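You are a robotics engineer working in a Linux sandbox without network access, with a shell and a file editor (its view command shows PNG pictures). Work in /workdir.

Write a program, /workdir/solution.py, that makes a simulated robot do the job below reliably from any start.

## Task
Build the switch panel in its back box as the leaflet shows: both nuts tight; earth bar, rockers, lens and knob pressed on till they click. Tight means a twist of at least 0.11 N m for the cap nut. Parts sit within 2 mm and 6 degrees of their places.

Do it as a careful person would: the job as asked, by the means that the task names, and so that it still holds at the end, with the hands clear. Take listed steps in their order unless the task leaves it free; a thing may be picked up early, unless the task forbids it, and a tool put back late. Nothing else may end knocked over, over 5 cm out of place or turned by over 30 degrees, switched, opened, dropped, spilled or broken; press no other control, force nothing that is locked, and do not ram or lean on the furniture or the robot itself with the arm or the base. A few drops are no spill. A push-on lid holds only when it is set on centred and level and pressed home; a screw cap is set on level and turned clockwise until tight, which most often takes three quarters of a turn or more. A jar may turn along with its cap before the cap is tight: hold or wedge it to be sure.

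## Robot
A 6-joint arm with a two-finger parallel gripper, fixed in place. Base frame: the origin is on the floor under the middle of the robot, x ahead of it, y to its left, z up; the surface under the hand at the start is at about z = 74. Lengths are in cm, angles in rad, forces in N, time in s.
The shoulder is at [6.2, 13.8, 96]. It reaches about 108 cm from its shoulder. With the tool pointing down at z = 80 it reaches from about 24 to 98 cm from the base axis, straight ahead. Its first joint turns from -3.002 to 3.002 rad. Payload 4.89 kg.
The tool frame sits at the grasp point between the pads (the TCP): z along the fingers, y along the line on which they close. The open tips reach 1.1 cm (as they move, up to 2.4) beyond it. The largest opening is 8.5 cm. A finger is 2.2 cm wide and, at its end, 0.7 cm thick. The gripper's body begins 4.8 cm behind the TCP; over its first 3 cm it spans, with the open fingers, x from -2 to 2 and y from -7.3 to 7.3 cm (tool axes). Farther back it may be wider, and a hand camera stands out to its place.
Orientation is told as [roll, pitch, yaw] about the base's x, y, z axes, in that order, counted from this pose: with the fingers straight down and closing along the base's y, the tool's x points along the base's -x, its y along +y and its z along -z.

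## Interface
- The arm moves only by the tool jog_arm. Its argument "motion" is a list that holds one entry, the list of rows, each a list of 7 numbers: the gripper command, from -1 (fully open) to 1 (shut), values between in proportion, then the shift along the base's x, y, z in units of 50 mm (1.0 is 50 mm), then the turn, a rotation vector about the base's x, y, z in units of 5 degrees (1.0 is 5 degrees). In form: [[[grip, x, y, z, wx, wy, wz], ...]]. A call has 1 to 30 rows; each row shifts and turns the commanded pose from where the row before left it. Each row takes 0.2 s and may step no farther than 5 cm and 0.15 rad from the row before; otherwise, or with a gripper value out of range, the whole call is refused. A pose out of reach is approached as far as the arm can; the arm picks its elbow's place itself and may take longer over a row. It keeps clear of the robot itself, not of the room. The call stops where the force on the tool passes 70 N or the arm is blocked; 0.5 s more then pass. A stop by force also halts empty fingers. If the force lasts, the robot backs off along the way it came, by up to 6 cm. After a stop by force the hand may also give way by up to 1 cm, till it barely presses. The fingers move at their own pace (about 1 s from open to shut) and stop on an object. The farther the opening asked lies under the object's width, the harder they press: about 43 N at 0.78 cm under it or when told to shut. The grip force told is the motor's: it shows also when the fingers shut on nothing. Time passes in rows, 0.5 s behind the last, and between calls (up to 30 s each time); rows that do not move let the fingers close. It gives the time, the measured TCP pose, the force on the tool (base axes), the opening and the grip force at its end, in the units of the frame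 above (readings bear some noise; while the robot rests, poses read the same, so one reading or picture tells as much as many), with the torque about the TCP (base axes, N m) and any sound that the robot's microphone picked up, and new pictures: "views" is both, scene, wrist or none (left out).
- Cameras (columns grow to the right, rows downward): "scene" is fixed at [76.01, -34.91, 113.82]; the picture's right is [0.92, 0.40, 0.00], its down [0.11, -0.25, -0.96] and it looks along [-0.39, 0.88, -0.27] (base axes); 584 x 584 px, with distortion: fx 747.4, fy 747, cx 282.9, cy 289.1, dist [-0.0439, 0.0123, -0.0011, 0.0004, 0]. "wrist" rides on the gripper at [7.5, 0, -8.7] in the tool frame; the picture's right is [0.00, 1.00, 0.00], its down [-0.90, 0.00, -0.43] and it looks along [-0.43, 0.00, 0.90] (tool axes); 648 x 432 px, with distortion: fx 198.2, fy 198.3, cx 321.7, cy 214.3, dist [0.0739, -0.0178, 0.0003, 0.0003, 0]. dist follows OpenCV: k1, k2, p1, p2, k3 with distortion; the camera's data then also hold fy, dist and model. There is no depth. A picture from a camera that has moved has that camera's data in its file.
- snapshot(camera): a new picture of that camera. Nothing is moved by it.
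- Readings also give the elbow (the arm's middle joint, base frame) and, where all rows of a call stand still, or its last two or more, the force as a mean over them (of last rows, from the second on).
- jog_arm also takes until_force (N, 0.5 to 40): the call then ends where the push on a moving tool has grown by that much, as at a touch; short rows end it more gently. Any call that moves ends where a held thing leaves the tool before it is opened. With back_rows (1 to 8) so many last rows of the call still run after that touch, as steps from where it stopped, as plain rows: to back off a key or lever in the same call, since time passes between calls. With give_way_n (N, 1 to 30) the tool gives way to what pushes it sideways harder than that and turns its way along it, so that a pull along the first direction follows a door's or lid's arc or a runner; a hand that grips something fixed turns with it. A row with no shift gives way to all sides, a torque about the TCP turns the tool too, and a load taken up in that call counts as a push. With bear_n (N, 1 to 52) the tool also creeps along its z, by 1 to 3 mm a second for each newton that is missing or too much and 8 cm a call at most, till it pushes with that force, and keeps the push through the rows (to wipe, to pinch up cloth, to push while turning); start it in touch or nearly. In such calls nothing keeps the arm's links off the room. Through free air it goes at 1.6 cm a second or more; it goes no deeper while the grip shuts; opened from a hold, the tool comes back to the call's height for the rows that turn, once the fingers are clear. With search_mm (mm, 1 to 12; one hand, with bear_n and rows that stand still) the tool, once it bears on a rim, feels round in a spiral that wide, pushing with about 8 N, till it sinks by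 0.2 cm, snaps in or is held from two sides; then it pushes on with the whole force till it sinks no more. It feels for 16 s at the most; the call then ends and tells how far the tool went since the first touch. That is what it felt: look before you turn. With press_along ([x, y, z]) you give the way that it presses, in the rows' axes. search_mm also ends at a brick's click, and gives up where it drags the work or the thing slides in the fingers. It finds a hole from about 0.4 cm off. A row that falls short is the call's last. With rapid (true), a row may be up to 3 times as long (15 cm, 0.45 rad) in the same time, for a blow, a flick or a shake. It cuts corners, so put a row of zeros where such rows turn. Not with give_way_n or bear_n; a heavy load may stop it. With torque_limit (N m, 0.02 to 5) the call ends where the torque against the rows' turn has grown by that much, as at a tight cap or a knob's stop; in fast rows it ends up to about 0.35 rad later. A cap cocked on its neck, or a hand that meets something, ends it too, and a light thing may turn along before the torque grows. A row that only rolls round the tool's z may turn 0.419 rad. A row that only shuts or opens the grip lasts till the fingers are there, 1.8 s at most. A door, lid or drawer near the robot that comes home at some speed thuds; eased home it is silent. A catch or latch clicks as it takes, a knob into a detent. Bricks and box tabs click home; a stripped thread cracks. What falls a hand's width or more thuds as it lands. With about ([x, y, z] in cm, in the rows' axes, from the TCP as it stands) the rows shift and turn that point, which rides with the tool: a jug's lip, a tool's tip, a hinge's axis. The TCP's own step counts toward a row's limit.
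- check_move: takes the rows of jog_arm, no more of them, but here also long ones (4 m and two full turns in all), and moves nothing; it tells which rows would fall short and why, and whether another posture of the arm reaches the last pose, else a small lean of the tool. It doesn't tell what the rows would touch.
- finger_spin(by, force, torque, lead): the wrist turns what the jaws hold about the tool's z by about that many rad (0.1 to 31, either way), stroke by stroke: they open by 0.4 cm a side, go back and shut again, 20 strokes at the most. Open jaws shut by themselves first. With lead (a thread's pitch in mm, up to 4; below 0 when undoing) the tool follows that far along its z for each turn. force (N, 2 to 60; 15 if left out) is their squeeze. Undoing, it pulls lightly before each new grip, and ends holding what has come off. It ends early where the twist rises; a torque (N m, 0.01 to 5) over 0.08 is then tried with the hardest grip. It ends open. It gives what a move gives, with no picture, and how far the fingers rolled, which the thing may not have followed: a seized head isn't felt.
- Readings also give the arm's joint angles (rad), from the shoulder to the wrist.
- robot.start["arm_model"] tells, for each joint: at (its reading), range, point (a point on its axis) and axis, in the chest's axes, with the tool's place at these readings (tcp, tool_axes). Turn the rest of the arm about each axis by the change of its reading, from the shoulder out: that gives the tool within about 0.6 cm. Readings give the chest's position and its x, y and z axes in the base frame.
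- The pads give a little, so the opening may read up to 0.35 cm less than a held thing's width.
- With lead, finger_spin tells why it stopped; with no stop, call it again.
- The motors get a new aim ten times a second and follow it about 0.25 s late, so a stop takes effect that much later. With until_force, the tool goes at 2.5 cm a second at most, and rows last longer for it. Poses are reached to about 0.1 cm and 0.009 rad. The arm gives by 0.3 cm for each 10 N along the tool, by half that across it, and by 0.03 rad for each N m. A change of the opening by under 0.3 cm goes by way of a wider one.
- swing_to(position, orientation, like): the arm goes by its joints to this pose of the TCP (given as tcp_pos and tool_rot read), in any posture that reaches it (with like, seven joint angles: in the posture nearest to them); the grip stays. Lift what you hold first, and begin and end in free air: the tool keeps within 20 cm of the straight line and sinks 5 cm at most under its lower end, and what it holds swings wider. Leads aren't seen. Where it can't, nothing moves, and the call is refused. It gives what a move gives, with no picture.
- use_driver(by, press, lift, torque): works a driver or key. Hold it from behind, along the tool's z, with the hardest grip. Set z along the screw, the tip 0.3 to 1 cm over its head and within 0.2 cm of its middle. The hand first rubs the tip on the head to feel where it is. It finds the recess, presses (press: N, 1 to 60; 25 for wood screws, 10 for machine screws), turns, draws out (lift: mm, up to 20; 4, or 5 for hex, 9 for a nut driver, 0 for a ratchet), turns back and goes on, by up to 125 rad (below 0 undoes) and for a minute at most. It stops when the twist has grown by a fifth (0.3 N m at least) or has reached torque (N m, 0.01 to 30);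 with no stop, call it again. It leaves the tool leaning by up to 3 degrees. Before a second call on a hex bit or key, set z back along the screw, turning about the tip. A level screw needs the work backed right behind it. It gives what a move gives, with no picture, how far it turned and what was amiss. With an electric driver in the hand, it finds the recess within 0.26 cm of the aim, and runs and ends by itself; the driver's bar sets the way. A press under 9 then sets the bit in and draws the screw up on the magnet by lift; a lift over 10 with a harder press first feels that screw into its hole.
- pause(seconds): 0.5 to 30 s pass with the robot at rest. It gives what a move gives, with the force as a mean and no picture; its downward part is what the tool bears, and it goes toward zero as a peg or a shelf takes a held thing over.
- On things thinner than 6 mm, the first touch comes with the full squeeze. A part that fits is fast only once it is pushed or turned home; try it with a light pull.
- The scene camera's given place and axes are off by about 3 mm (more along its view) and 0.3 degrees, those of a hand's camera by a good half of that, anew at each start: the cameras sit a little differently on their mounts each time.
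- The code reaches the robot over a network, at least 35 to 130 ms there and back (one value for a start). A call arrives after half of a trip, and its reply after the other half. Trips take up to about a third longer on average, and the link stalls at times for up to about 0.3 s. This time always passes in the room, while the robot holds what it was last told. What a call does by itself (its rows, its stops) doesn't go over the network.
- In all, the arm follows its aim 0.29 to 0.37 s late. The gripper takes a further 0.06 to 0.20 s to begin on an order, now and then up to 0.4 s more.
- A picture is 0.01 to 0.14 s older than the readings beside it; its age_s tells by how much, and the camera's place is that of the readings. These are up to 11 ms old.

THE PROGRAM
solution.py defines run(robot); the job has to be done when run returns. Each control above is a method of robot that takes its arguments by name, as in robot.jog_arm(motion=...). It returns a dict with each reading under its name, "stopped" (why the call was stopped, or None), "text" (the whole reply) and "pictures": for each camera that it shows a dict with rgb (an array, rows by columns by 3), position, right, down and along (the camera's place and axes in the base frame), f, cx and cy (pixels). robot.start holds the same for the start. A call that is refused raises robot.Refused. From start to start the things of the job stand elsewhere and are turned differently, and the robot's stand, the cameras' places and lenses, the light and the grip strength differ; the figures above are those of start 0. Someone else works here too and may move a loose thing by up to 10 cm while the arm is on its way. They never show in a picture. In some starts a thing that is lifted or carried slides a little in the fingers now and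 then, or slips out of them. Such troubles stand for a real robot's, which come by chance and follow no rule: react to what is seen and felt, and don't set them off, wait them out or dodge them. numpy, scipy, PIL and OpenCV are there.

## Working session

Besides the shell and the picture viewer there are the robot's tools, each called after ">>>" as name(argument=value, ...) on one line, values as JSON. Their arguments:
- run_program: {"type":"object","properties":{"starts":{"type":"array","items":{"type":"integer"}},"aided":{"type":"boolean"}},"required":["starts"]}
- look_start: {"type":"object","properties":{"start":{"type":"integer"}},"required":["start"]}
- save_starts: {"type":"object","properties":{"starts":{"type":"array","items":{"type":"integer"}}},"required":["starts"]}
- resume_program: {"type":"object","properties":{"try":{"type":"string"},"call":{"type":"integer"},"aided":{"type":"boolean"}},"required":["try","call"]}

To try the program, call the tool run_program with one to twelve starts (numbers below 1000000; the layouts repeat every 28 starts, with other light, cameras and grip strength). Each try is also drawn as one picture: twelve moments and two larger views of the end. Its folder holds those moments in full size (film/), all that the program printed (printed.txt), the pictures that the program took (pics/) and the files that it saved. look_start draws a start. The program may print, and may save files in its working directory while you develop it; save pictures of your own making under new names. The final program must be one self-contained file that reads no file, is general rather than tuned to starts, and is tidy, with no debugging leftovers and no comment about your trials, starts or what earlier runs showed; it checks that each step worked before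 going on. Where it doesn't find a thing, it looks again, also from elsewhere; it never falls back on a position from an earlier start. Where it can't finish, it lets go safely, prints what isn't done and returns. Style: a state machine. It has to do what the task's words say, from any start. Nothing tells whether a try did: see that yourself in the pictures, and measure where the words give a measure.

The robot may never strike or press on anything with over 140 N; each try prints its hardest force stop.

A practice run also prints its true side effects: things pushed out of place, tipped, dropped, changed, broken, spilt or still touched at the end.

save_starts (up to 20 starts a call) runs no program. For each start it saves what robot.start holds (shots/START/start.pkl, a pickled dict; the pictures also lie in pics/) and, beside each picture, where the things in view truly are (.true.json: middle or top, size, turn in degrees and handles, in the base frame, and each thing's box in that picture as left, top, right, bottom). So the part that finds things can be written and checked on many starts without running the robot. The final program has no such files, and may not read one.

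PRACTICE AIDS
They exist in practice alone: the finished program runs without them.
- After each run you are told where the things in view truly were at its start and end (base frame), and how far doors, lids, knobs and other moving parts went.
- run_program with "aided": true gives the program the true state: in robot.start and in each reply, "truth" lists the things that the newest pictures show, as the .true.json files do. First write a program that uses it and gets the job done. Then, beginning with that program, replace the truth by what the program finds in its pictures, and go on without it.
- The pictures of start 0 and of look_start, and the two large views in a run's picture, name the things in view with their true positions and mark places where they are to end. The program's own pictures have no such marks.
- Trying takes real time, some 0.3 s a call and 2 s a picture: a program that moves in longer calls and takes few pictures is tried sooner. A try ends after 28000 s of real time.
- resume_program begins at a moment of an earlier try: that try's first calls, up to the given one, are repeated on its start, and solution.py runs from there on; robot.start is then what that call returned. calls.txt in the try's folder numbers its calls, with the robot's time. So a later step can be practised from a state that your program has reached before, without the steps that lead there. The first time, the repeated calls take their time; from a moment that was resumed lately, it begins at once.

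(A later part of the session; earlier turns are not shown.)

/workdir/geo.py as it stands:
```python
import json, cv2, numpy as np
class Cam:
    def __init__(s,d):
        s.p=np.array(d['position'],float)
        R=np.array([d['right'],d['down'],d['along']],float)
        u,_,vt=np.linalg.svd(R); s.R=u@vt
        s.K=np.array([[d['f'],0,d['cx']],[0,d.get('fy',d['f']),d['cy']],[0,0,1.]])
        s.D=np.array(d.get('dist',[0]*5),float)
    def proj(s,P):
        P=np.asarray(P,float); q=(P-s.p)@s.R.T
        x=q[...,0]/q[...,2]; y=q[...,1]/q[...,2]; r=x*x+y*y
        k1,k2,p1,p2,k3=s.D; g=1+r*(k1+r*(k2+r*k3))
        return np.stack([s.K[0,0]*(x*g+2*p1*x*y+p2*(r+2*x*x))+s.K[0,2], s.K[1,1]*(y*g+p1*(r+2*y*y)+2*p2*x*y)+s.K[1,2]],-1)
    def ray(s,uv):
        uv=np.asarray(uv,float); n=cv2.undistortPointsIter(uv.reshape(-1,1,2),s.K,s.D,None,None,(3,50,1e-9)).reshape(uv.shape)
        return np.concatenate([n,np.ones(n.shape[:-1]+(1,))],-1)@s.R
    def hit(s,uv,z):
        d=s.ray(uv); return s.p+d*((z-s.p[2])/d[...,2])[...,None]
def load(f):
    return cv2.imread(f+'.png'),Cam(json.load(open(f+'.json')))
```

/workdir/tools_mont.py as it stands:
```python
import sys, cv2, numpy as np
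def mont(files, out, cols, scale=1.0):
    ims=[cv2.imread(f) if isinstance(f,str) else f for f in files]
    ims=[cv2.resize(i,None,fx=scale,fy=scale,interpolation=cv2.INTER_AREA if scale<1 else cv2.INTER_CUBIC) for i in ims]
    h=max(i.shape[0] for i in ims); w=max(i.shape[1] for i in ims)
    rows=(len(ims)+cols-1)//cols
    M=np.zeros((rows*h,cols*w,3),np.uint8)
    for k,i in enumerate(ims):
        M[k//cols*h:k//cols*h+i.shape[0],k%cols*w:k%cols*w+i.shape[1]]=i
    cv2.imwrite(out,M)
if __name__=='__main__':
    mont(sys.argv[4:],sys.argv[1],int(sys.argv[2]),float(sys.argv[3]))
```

View /workdir/tmp/m.png

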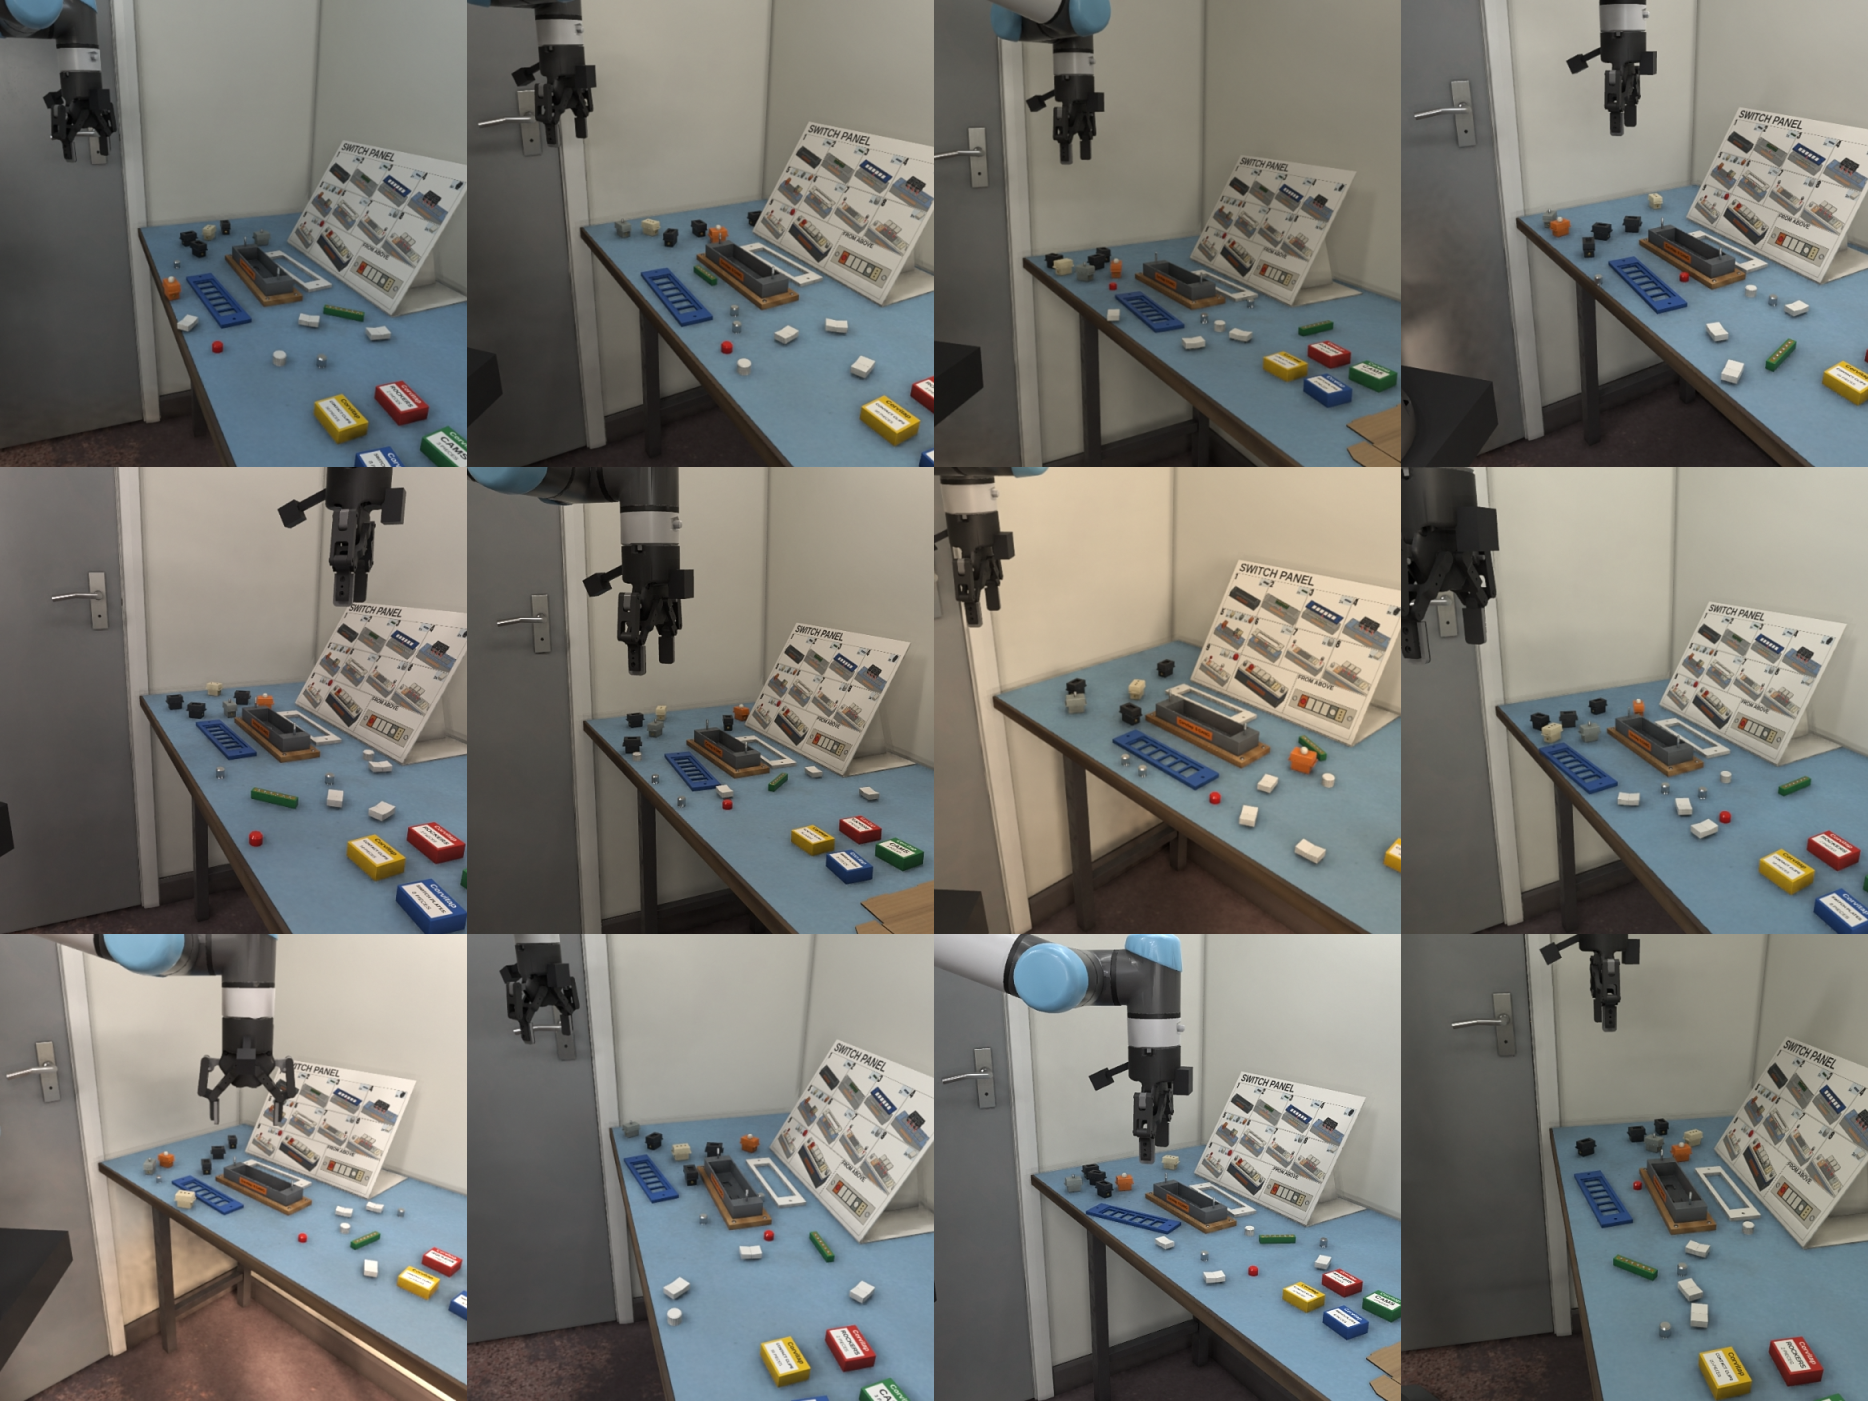

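```bash
cd /workdir; cat > xlib.py <<'E'
import numpy as np, cv2, json, pickle
from scipy.spatial.transform import Rotation as Rot
R0=np.diag([-1.,1,-1])
def rot_of(r): return Rot.from_euler('xyz',r['tool_rot']).as_matrix()@R0
def Rz(a): return Rot.from_euler('z',a,degrees=True).as_matrix()
def Ry(a): return Rot.from_euler('y',a,degrees=True).as_matrix()
def Rx(a): return Rot.from_euler('x',a,degrees=True).as_matrix()
def pose(yaw,tilt=0,roll=0): return Rz(yaw)@Ry(-tilt)@Rx(roll)@R0
class X:
    def __init__(s,robot):
        s.rb=robot; s.r=robot.start; s.g=-1; s.p=np.array(s.r['tcp_pos']); s.R=rot_of(s.r); s.log=[]
    def go(s,p=None,R=None,g=None,step=4.5,extra=0,views=None,show=False,**kw):
        p=s.p if p is None else np.array(p,float); R=s.R if R is None else R
        if g is not None: s.g=g
        d=p-s.p; w=Rot.from_matrix(R@s.R.T).as_rotvec()
        n=int(max(1,np.ceil(np.linalg.norm(d)/step),np.ceil(np.linalg.norm(w)/0.14)))
        rows=[[s.g,*(d/n/5),*(np.degrees(w)/n/5)]]*n+[[s.g,0,0,0,0,0,0]]*extra
        rows=[[float(v) for v in r] for r in rows]
        while rows:
            k=dict(kw)
            if views and len(rows)<=30: k['views']=views
            s.r=s.rb.jog_arm(motion=[rows[:30]],**k); rows=rows[30:]
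            if s.r['stopped']: break
        s.p=p; s.R=R
        if s.r['stopped']:
            print('STOP',s.r['stopped']); s.p=np.array(s.r['tcp_pos'])
        if show: print(s.r['text'])
        else: print('go',np.round(p,2),'->',s.r['tcp_pos'],s.r['tool_rot'],'F',s.r['ft_force'],'w',s.r['width'],s.r['grasp_force'],'t',s.r['t'])
        if views: s.log.append({k:v for k,v in s.r.items() if k!='pictures'})
        return s.r
E
cat > x1.py <<'E'
def run(robot):
    x=X(robot)
    u=np.array([.707,-.707,0]); v=np.array([.707,.707,0]); z=np.array([0,0,1.])
    c=np.array([38,65,74.])
    x.go(c+z*28-v*8,pose(45),views='both',show=True,extra=2)
    x.go(c+z*16,pose(45),views='wrist',extra=2)
    x.go(c+z*8+v*4,pose(45),views='wrist',extra=2)
    x.go(c+z*16+v*12,pose(45,35),views='both',extra=2)
    x.go(c+z*16+v*12+u*9,pose(45,35),views='wrist',extra=2)
    x.go(c+z*16+v*12-u*9,pose(45,35),views='wrist',extra=2)
    x.go(c+z*20,pose(45),extra=2)
    print(x.r.get('truth'))
E
cat xlib.py x1.py > solution.py
```

```text
(no output)
```

>>> run_program(starts=[0], aided=true)

```text
start 0: the program ran to its end; ended at 15 s after 7 calls; force stops 0; side effects: none; picture: runs/004_start0/film.png
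truly, at the start (base frame, cm): module grid middle [31.2, 56.4, 74.4], turned -48.0 degrees; lamp module middle [21.1, 73.5, 76.1], turned 133.0 degrees; switch module middle [14.1, 67.8, 75.7], turned -123.0 degrees; switch module middle [16.5, 79.2, 75.7], turned -48.0 degrees; switch module middle [26.0, 51.3, 75.7], turned 67.0 degrees; dimmer module middle [30.4, 96.9, 76.2], turned -171.0 degrees; outlet module middle [25.4, 80.5, 75.7], turned -34.0 degrees; cover plate middle [45.8, 72.8, 74.4], turned -42.0 degrees; earth bar middle [66.7, 46.8, 74.7], turned -99.0 degrees; cap nut middle [59.3, 41.1, 74.8], turned 54.0 degrees; cap nut middle [49.1, 51.7, 74.8], turned 91.0 degrees; rocker middle [41.7, 38.5, 74.7], turned 76.0 degrees; rocker middle [55.9, 46.6, 74.7], turned -49.0 degrees; rocker middle [43.8, 45.2, 74.7], turned -1.0 degrees; lamp lens middle [54.6, 56.1, 74.6], turned 163.0 degrees; dimmer knob middle [64.2, 53.3, 74.7], turned 70.0 degrees
truly, at the end (base frame, cm): module grid middle [31.2, 56.4, 74.4], turned -48.0 degrees; lamp module middle [21.1, 73.5, 76.1], turned 133.0 degrees; switch module middle [14.1, 67.8, 75.7], turned -123.0 degrees; switch module middle [16.5, 79.2, 75.7], turned -48.0 degrees; switch module middle [26.0, 51.3, 75.7], turned 67.0 degrees; dimmer module middle [30.4, 96.9, 76.2], turned -171.0 degrees; outlet module middle [25.4, 80.5, 75.7], turned -34.0 degrees; cover plate middle [45.8, 72.8, 74.4], turned -42.0 degrees; earth bar middle [66.7, 46.8, 74.7], turned -99.0 degrees; cap nut middle [59.3, 41.1, 74.8], turned 54.0 degrees; cap nut middle [49.1, 51.7, 74.8], turned 91.0 degrees; rocker middle [41.7, 38.5, 74.7], turned 76.0 degrees; rocker middle [55.9, 46.6, 74.7], turned -49.0 degrees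; rocker middle [43.8, 45.2, 74.7], turned -1.0 degrees; lamp lens middle [54.6, 56.1, 74.6], turned 163.0 degrees; dimmer knob middle [64.2, 53.3, 74.7], turned 70.0 degrees
 90.0] [-0.002, -0.611, 0.784] F [-0.1, 0.6, 0.0] w 8.53 0.1 t 8.9
go [52.85 67.12 90.  ] -> [52.73, 67.2, 90.08] [-0.002, -0.611, 0.784] F [-0.8, -0.1, -0.2] w 8.53 0.0 t 10.4
go [40.12 79.85 90.  ] -> [39.85, 79.83, 89.94] [-0.002, -0.611, 0.784] F [0.2, 0.2, -0.7] w 8.53 0.0 t 12.4
go [38. 65. 94.] -> [38.16, 65.06, 94.09] [-0.002, -0.002, 0.787] F [-1.5, 0.1, -0.9] w 8.53 0.1 t 14.5
[{'name': 'module grid', 'centre': [31.2, 56.4, 74.4], 'size': [21.4, 5.8, 0.8], 'yaw': -48.0, 'tilt': 0, 'foot_top_z': [74.0, 74.8]}, {'name': 'lamp module', 'centre': [21.1, 73.5, 76.1], 'size': [2.5, 4.4, 4.2], 'yaw': 133.0, 'tilt': 0, 'foot_top_z': [74.0, 78.2]}, {'name': 'switch module', 'centre': [14.1, 67.8, 75.7], 'size': [2.5, 4.4, 3.4], 'yaw': -123.0, 'tilt': 0, 'foot_top_z': [74.0, 77.4]}, {'name': 'switch module', 'centre': [16.5, 79.2, 75.7], 'size': [2.5, 4.4, 3.4], 'yaw': -48.0, 'tilt': 0, 'foot_top_z': [74.0, 77.4]}, {'name': 'switch module', 'centre': [26.0, 51.3, 75.7], 'size': [2.5, 4.4, 3.4], 'yaw': 67.0, 'tilt': 0, 'foot_top_z': [74.0, 77.4]}, {'name': 'dimmer module', 'centre': [30.4, 96.9, 76.2], 'size': [2.5, 4.4, 4.4], 'yaw': -171.0, 'tilt': 0, 'foot_top_z': [74.0, 78.4]}, {'name': 'outlet module', 'centre': [25.4, 80.5, 75.7], 'size': [2.5, 4.4, 3.4], 'yaw': -34.0, 'tilt': 0, 'foot_top_z': [74.0, 77.4]}, {'name': 'cover plate', 'centre': [45.8, 72.8, 74.4], 'size': [21.4, 5.8, 0.8], 'yaw': -42.0, 'tilt': 0, 'foot_top_z': [74.0, 74.8]}, {'name': 'earth bar', 'centre': [66.7, 46.8, 74.7], 'size': [7.2, 1.3, 1.4], 'yaw': -99.0, 'tilt': 0, 'foot_top_z': [74.0, 75.4]}, {'name': 'cap nut', 'centre':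 [59.3, 41.1, 74.8], 'size': [1.5, 1.5, 1.6], 'yaw': 54.0, 'tilt': 0, 'foot_top_z': [74.0, 75.6]}, {'name': 'cap nut', 'centre': [49.1, 51.7, 74.8], 'size': [1.5, 1.5, 1.6], 'yaw': 91.0, 'tilt': 0, 'foot_top_z': [74.0, 75.6]}, {'name': 'rocker', 'centre': [41.7, 38.5, 74.7], 'size': [2.2, 3.4, 1.5], 'yaw': 76.0, 'tilt': 0, 'foot_top_z': [74.0, 75.4]}, {'name': 'rocker', 'centre': [55.9, 46.6, 74.7], 'size': [2.2, 3.4, 1.5], 'yaw': -49.0, 'tilt': 0, 'foot_top_z': [74.0, 75.4]}, {'name': 'rocker', 'centre': [43.8, 45.2, 74.7], 'size': [2.2, 3.4, 1.5], 'yaw': -1.0, 'tilt': 0, 'foot_top_z': [74.0, 75.4]}, {'name': 'lamp lens', 'centre': [54.6, 56.1, 74.6], 'size': [1.8, 1.8, 1.3], 'yaw': 163.0, 'tilt': 0, 'foot_top_z': [74.0, 75.3]}, {'name': 'dimmer knob', 'centre': [64.2, 53.3, 74.7], 'size': [2.0, 2.0, 1.5], 'yaw': 70.0, 'tilt': 0, 'foot_top_z': [74.0, 75.5]}]
```

```bash
cd /workdir/runs/004_start0; ls . pics; cat printed.txt | head -30; cat calls.txt; cd /workdir; python3 tools_mont.py tmp/m.png 2 1.5 runs/004_start0/pics/00[1-6]_wrist.png
```

```text
.:
calls.txt
film
film.png
pics
printed.txt
solution.py

pics:
000_scene.json
000_scene.png
000_wrist.json
000_wrist.png
001_scene.json
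001_scene.png
001_wrist.json
001_wrist.png
002_wrist.json
002_wrist.png
003_wrist.json
003_wrist.png
004_scene.json
004_scene.png
004_wrist.json
004_wrist.png
005_wrist.json
005_wrist.png
006_wrist.json
006_wrist.png
t: 3.5
tcp_pos: [32.14, 59.36, 101.91]
tool_rot: [0.002, 0.002, 0.784]
ft_force: [0.2, -0.3, -0.7]
mean force: [-0.6, 0.75, 0.4]
wrist_torque: [-0.03, 0.01, 0.0]
width: 8.53
grasp_force: 0.0
joint angles: [0.948, 0.372, 0.0, 1.442, 1.812, 1.569, 0.164]
elbow: [14.33, 13.08, 135.63]
joints allow a turn about the tool's z of: [2.793, -3.142]
chest position: [0.0, 0.01, 96.01]
chest axes: [[1.0, 0.0001, 0.0], [-0.0001, 1.0, 0.0], [0.0, 0.0, 1.0]]
go [38. 65. 90.] -> [37.91, 65.18, 89.89] [0.002, 0.002, 0.784] F [-0.3, 0.3, -0.2] w 8.53 0.1 t 5.4
go [40.83 67.83 82.  ] -> [40.77, 67.82, 81.87] [0.002, 0.002, 0.782] F [1.2, 0.2, -0.5] w 8.53 0.0 t 6.9
go [46.48 73.48 90.  ] -> [46.52, 73.45, 90.0] [-0.002, -0.611, 0.784] F [-0.1, 0.6, 0.0] w 8.53 0.1 t 8.9
go [52.85 67.12 90.  ] -> [52.73, 67.2, 90.08] [-0.002, -0.611, 0.784] F [-0.8, -0.1, -0.2] w 8.53 0.0 t 10.4
go [40.12 79.85 90.  ] -> [39.85, 79.83, 89.94] [-0.002, -0.611, 0.784] F [0.2, 0.2, -0.7] w 8.53 0.0 t 12.4
go [38. 65. 94.] -> [38.16, 65.06, 94.09] [-0.002, -0.002, 0.787] F [-1.5, 0.1, -0.9] w 8.53 0.1 t 14.5
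[{'name': 'module grid', 'centre': [31.2, 56.4, 74.4], 'size': [21.4, 5.8, 0.8], 'yaw': -48.0, 'tilt': 0, 'foot_top_z': [74.0, 74.8]}, {'name': 'lamp module', 'centre': [21.1, 73.5, 76.1], 'size': [2.5, 4.4, 4.2], 'yaw': 133.0, 'tilt': 0, 'foot_top_z': [74.0, 78.2]}, {'name': 'switch module', 'centre': [14.1, 67.8, 75.7], 'size': [2.5, 4.4, 3.4], 'yaw': -123.0, 'tilt': 0, 'foot_top_z': [74.0, 77.4]}, {'name': 'switch module', 'centre': [16.5, 79.2, 75.7], 'size': [2.5, 4.4, 3.4], 'yaw': -48.0, 'tilt': 0, 'foot_top_z': [74.0, 77.4]}, {'name': 'switch module', 'centre': [26.0, 51.3, 75.7], 'size': [2.5, 4.4, 3.4], 'yaw': 67.0, 'tilt': 0, 'foot_top_z': [74.0, 77.4]}, {'name': 'dimmer module', 'centre': [30.4, 96.9, 76.2], 'size': [2.5, 4.4, 4.4], 'yaw': -171.0, 'tilt': 0, 'foot_top_z': [74.0, 78.4]}, {'name': 'outlet module', 'centre': [25.4, 80.5, 75.7], 'size': [2.5, 4.4, 3.4], 'yaw': -34.0, 'tilt': 0, 'foot_top_z': [74.0, 77.4]}, {'name': 'cover plate', 'centre': [45.8, 72.8, 74.4], 'size': [21.4, 5.8, 0.8], 'yaw': -42.0, 'tilt': 0, 'foot_top_z': [74.0, 74.8]}, {'name': 'earth bar', 'centre': [66.7, 46.8, 74.7], 'size': [7.2, 1.3, 1.4], 'yaw': -99.0, 'tilt': 0, 'foot_top_z': [74.0, 75.4]}, {'name': 'cap nut', 'centre': [59.3, 41.1, 74.8], 'size': [1.5, 1.5, 1.6], 'yaw': 54.0, 'tilt': 0, 'foot_top_z': [74.0, 75.6]}, {'name': 'cap nut', 'centre': [49.1, 51.7, 74.8], 'size': [1.5, 1.5, 1.6], 'yaw': 91.0, 'tilt': 0, 'foot_top_z': [74.0, 75.6]}, {'name': 'rocker', 'centre': [41.7, 38.5, 74.7], 'size': [2.2, 3.4, 1.5], 'yaw': 76.0, 'tilt': 0, 'foot_top_z': [74.0, 75.4]}, {'name': 'rocker', 'centre': [55.9, 46.6, 74.7], 'size': [2.2, 3.4, 1.5], 'yaw': -49.0, 'tilt': 0, 'foot_top_z': [74.0, 75.4]}, {'name': 'rocker', 'centre': [43.8, 45.2, 74.7], 'size': [2.2, 3.4, 1.5], 'yaw':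 -1.0, 'tilt': 0, 'foot_top_z': [74.0, 75.4]}, {'name': 'lamp lens', 'centre': [54.6, 56.1, 74.6], 'size': [1.8, 1.8, 1.3], 'yaw': 163.0, 'tilt': 0, 'foot_top_z': [74.0, 75.3]}, {'name': 'dimmer knob', 'centre': [64.2, 53.3, 74.7], 'size': [2.0, 2.0, 1.5], 'yaw': 70.0, 'tilt': 0, 'foot_top_z': [74.0, 75.5]}]
1 3.5 s jog_arm
2 5.4 s jog_arm
3 6.9 s jog_arm
4 8.9 s jog_arm
5 10.4 s jog_arm
6 12.4 s jog_arm
7 14.5 s jog_arm
```

View /workdir/tmp/m.png

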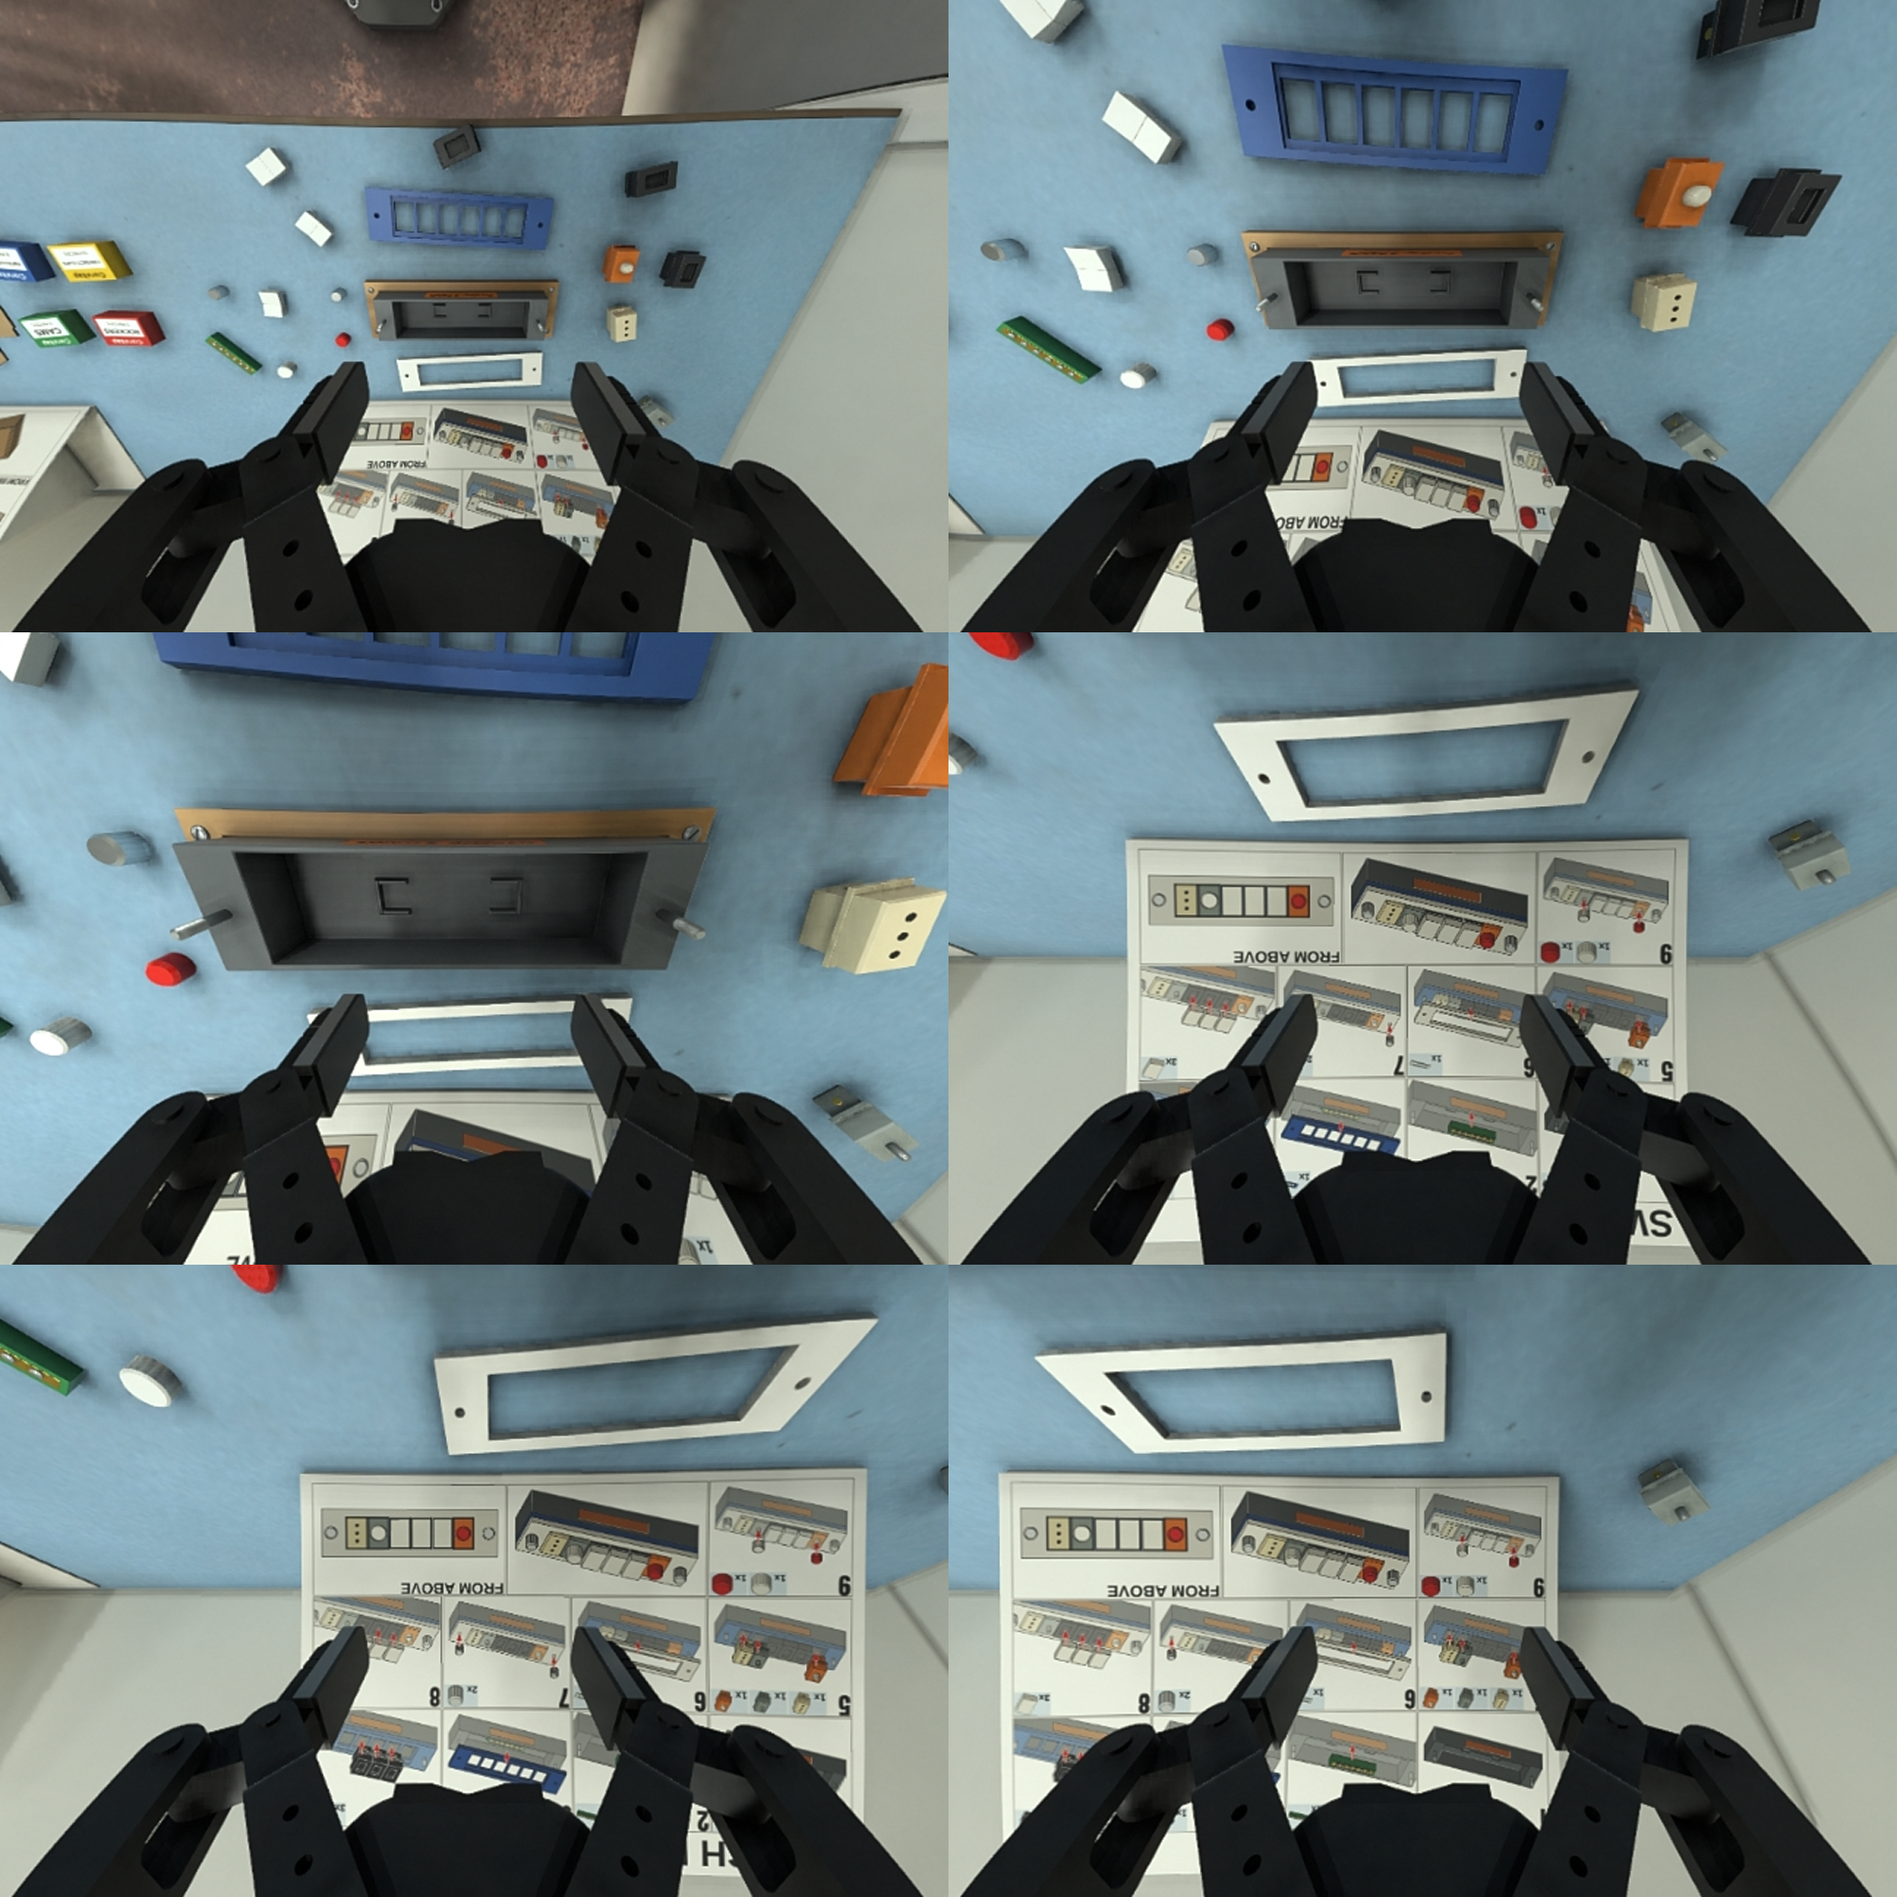

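```bash
cd /workdir; cat >> geo.py <<'E'
def tri(obs):
    A=np.zeros((3,3));b=np.zeros(3)
    for c,uv in obs:
        d=c.ray(np.array(uv,float)); d/=np.linalg.norm(d); M=np.eye(3)-np.outer(d,d); A+=M; b+=M@c.p
    return np.linalg.solve(A,b)
E
python3 -c "
from geo import *
C={k:load('runs/004_start0/pics/00%d_wrist'%k)[1] for k in range(1,7)}
s=1932/1944*1.5
f=lambda x,y,i,j:((x/s-648*i),(y/s-432*j))
print(tri([(C[5],f(306,1497,0,2)),(C[6],f(1018,1499,1,2))]))
print(tri([(C[5],f(883,1495,0,2)),(C[6],f(1588,1503,1,2))]))
print(tri([(C[5],f(860,1735,0,2)),(C[4],f(1697,1090,1,1))]))
print(tri([(C[5],f(442,1728,0,2)),(C[6],f(1165,1735,1,2))]))
print('stud',tri([(C[2],f(1284,313,1,0)),(C[3],f(177,950,0,1))]),tri([(C[2],f(1572,313,1,0)),(C[3],f(714,950,0,1))]))
print('corner',tri([(C[2],f(1271,253,1,0)),(C[3],f(177,859,0,1))]),tri([(C[2],f(1589,254,1,0)),(C[3],f(728,861,0,1))]))
print('corner',tri([(C[2],f(1292,333,1,0)),(C[3],f(230,988,0,1))]),tri([(C[2],f(1568,334,1,0)),(C[3],f(679,988,0,1))]))
print('wood',tri([(C[2],f(1265,236,1,0)),(C[3],f(178,823,0,1))]),tri([(C[2],f(1593,236,1,0)),(C[3],f(728,823,0,1))]))
"

```

```text
[65.38559662 61.26337249 74.56366897]
[35.75486686 90.88640633 74.71182603]
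[42.87946733 95.57019028 89.71899825]
[64.47734905 74.71091189 89.69689178]
stud [45.73800738 58.12974181 80.84816848] [32.49487427 71.9228018  80.06680908]
corner [45.39599102 54.62971106 76.88273968] [28.84665731 71.52899512 76.07938503]
corner [48.98801904 59.24836596 77.95590571] [33.83063042 75.1357894  77.24054829]
wood [45.27196464 53.17204487 75.23383763] [27.58371752 70.94287302 74.83639505]
```

```bash
cd /workdir; cat > x1.py <<'E'
def run(robot):
    x=X(robot)
    u=np.array([.7071,-.7071,0]); v=np.array([.7071,.7071,0]); z=np.array([0,0,1.])
    c=np.array([38,65,74.])
    x.go(c+z*28-v*8,pose(45),extra=2)
    o=np.array([50.57,76.07,74.6]); up=v*.5+z*.866; n=-v*.866+z*.5
    x.go(o+up*13+n*10,pose(45,55))
    for s,us in ((12,(-14,0,14)),(21,(15,5,-5,-15)),(29,(-15,-5,5,15))):
        for a in us:
            x.go(o+up*s+n*3.5+u*a,pose(45,55),views='wrist',extra=3)
    x.go(o+up*20+n*14,pose(45,55))
    x.go(c+z*16,pose(45))
    T={}
    for t in robot.start['truth']: T.setdefault(t['name'],t)
    for name in ['switch module','lamp module','outlet module','dimmer module','cap nut','rocker','lamp lens','dimmer knob','earth bar']:
        t=T[name]; p=np.array(t['centre']); p[2]=t['foot_top_z'][1]
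        y=(t['yaw']-45+45)%90
        for yaw in (y-45,y+0,y+90) if name!='dimmer module' else (y,y+45,y+90):
            f=Rz(yaw)@np.array([1.,0,0])
            x.go([x.p[0],x.p[1],84])
            x.go([p[0],p[1],84],pose(yaw))
            x.go([p[0]+f[0]*(1.0 if yaw!=y else 5),p[1]+f[1]*(1.0 if yaw!=y else 5),80.3],views='wrist',extra=3)
    x.go([x.p[0],x.p[1],90])
E
cat xlib.py x1.py > solution.py
```

```text
(no output)
```

>>> run_program(starts=[0], aided=true)

```text
start 0: the program ran to its end; ended at 171 s after 97 calls; force stops 0; side effects: none; picture: runs/005_start0/film.png
truly, at the start (base frame, cm): module grid middle [31.2, 56.4, 74.4], turned -48.0 degrees; lamp module middle [21.1, 73.5, 76.1], turned 133.0 degrees; switch module middle [14.1, 67.8, 75.7], turned -123.0 degrees; switch module middle [16.5, 79.2, 75.7], turned -48.0 degrees; switch module middle [26.0, 51.3, 75.7], turned 67.0 degrees; dimmer module middle [30.4, 96.9, 76.2], turned -171.0 degrees; outlet module middle [25.4, 80.5, 75.7], turned -34.0 degrees; cover plate middle [45.8, 72.8, 74.4], turned -42.0 degrees; earth bar middle [66.7, 46.8, 74.7], turned -99.0 degrees; cap nut middle [59.3, 41.1, 74.8], turned 54.0 degrees; cap nut middle [49.1, 51.7, 74.8], turned 91.0 degrees; rocker middle [41.7, 38.5, 74.7], turned 76.0 degrees; rocker middle [55.9, 46.6, 74.7], turned -49.0 degrees; rocker middle [43.8, 45.2, 74.7], turned -1.0 degrees; lamp lens middle [54.6, 56.1, 74.6], turned 163.0 degrees; dimmer knob middle [64.2, 53.3, 74.7], turned 70.0 degrees
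truly, at the end (base frame, cm): module grid middle [31.2, 56.4, 74.4], turned -48.0 degrees; lamp module middle [21.1, 73.5, 76.1], turned 133.0 degrees; switch module middle [14.1, 67.8, 75.7], turned -123.0 degrees; switch module middle [16.5, 79.2, 75.7], turned -48.0 degrees; switch module middle [26.0, 51.3, 75.7], turned 67.0 degrees; dimmer module middle [30.4, 96.9, 76.2], turned -171.0 degrees; outlet module middle [25.4, 80.5, 75.7], turned -34.0 degrees; cover plate middle [45.8, 72.8, 74.4], turned -42.0 degrees; earth bar middle [66.7, 46.8, 74.7], turned -99.0 degrees; cap nut middle [59.3, 41.1, 74.8], turned 54.0 degrees; cap nut middle [49.1, 51.7, 74.8], turned 91.0 degrees; rocker middle [41.7, 38.5, 74.7], turned 76.0 degrees; rocker middle [55.9, 46.6, 74.7], turned -49.0 degrees; rocker middle [43.8, 45.2, 74.7], turned -1.0 degrees; lamp lens middle [54.6, 56.1, 74.6], turned 163.0 degrees; dimmer knob middle [64.2, 53.3, 74.7], turned 70.0 degrees
 130.4
go [56.06 60.88 80.3 ] -> [50.41, 53.64, 81.4] [0.005, -0.016, 1.928] F [-0.4, -0.8, 0.2] w 8.53 0.1 t 132.0
go [56.06 60.88 84.  ] -> [50.38, 53.49, 85.12] [0.005, -0.016, 1.928] F [0.0, -0.4, 1.1] w 8.53 0.0 t 132.9
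go [54.6 56.1 84. ] -> [49.13, 48.88, 85.21] [0.003, -0.014, -2.784] F [-0.2, 1.0, 0.0] w 8.53 0.0 t 136.0
go [53.64 56.39 80.3 ] -> [48.18, 49.2, 81.43] [0.003, -0.014, -2.786] F [0.1, -0.6, -0.5] w 8.53 0.0 t 137.4
go [53.64 56.39 84.  ] -> [48.31, 49.16, 85.16] [0.003, -0.012, -2.786] F [0.0, -0.1, -0.3] w 8.53 0.0 t 138.3
go [64.2 53.3 84. ] -> [58.77, 46.12, 85.12] [0.005, -0.021, 1.091] F [0.1, -0.1, -0.5] w 8.53 0.1 t 142.5
go [65.11 53.72 80.3 ] -> [59.64, 46.62, 81.42] [0.007, -0.019, 1.091] F [0.0, 0.2, 0.3] w 8.53 0.1 t 144.0
go [65.11 53.72 84.  ] -> [59.62, 46.58, 85.06] [0.007, -0.019, 1.091] F [-0.2, 0.1, 0.2] w 8.53 0.1 t 144.8
go [64.2 53.3 84. ] -> [58.78, 46.09, 85.11] [0.005, -0.021, 1.875] F [-0.2, -0.5, 1.3] w 8.53 0.1 t 146.7
go [65.91 58.   80.3 ] -> [60.29, 50.8, 81.5] [0.009, -0.019, 1.875] F [0.7, -0.4, 0.1] w 8.53 0.0 t 148.4
go [65.91 58.   84.  ] -> [60.42, 50.72, 85.12] [0.009, -0.019, 1.873] F [-0.3, -0.2, 0.1] w 8.53 0.0 t 149.2
go [64.2 53.3 84. ] -> [58.86, 46.12, 85.14] [0.01, -0.018, -2.834] F [-0.7, -0.2, 0.8] w 8.53 0.1 t 152.3
go [63.26 53.64 80.3 ] -> [57.85, 46.34, 81.54] [0.01, -0.018, -2.836] F [-0.4, 0.1, 0.3] w 8.53 0.0 t 153.7
go [63.26 53.64 84.  ] -> [57.91, 46.41, 85.15] [0.01, -0.018, -2.836] F [-0.1, 0.2, 0.2] w 8.53 0.0 t 154.6
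go [66.7 46.8 84. ] -> [61.13, 39.58, 85.18] [0.009, -0.021, 1.285] F [-0.1, -0.6, 0.0] w 8.53 0.0 t 158.5
go [67.51 47.39 80.3 ] -> [61.93, 40.1, 81.6] [0.009, -0.019, 1.286] F [0.1, -0.4, 0.8] w 8.53 0.0 t 159.9
go [67.51 47.39 84.  ] -> [61.74, 40.1, 85.3] [0.007, -0.021, 1.286] F [-0.9, 0.4, 0.6] w 8.53 0.0 t 160.8
go [66.7 46.8 84. ] -> [61.23, 39.67, 85.05] [0.007, -0.021, 2.072] F [0.2, -0.2, -0.2] w 8.53 0.1 t 162.7
go [67.48 51.74 80.3 ] -> [62.07, 44.51, 81.43] [0.007, -0.021, 2.07] F [-0.2, -0.1, 0.1] w 8.53 0.0 t 164.3
go [67.48 51.74 84.  ] -> [62.08, 44.53, 85.2] [0.006, -0.021, 2.07] F [-0.4, -0.1, -0.2] w 8.53 0.0 t 165.2
go [66.7 46.8 84. ] -> [61.12, 40.25, 85.15] [0.014, -0.016, -2.784] F [0.0, 0.7, 0.4] w 8.53 0.1 t 168.2
go [65.71 46.96 80.3 ] -> [60.09, 40.35, 81.36] [0.012, -0.016, -2.785] F [0.4, -0.5, -0.3] w 8.53 0.0 t 169.7
go [65.71 46.96 90.  ] -> [60.23, 40.39, 91.03] [0.012, -0.016, -2.785] F [0.9, -0.2, -0.1] w 8.53 0.1 t 170.9
```

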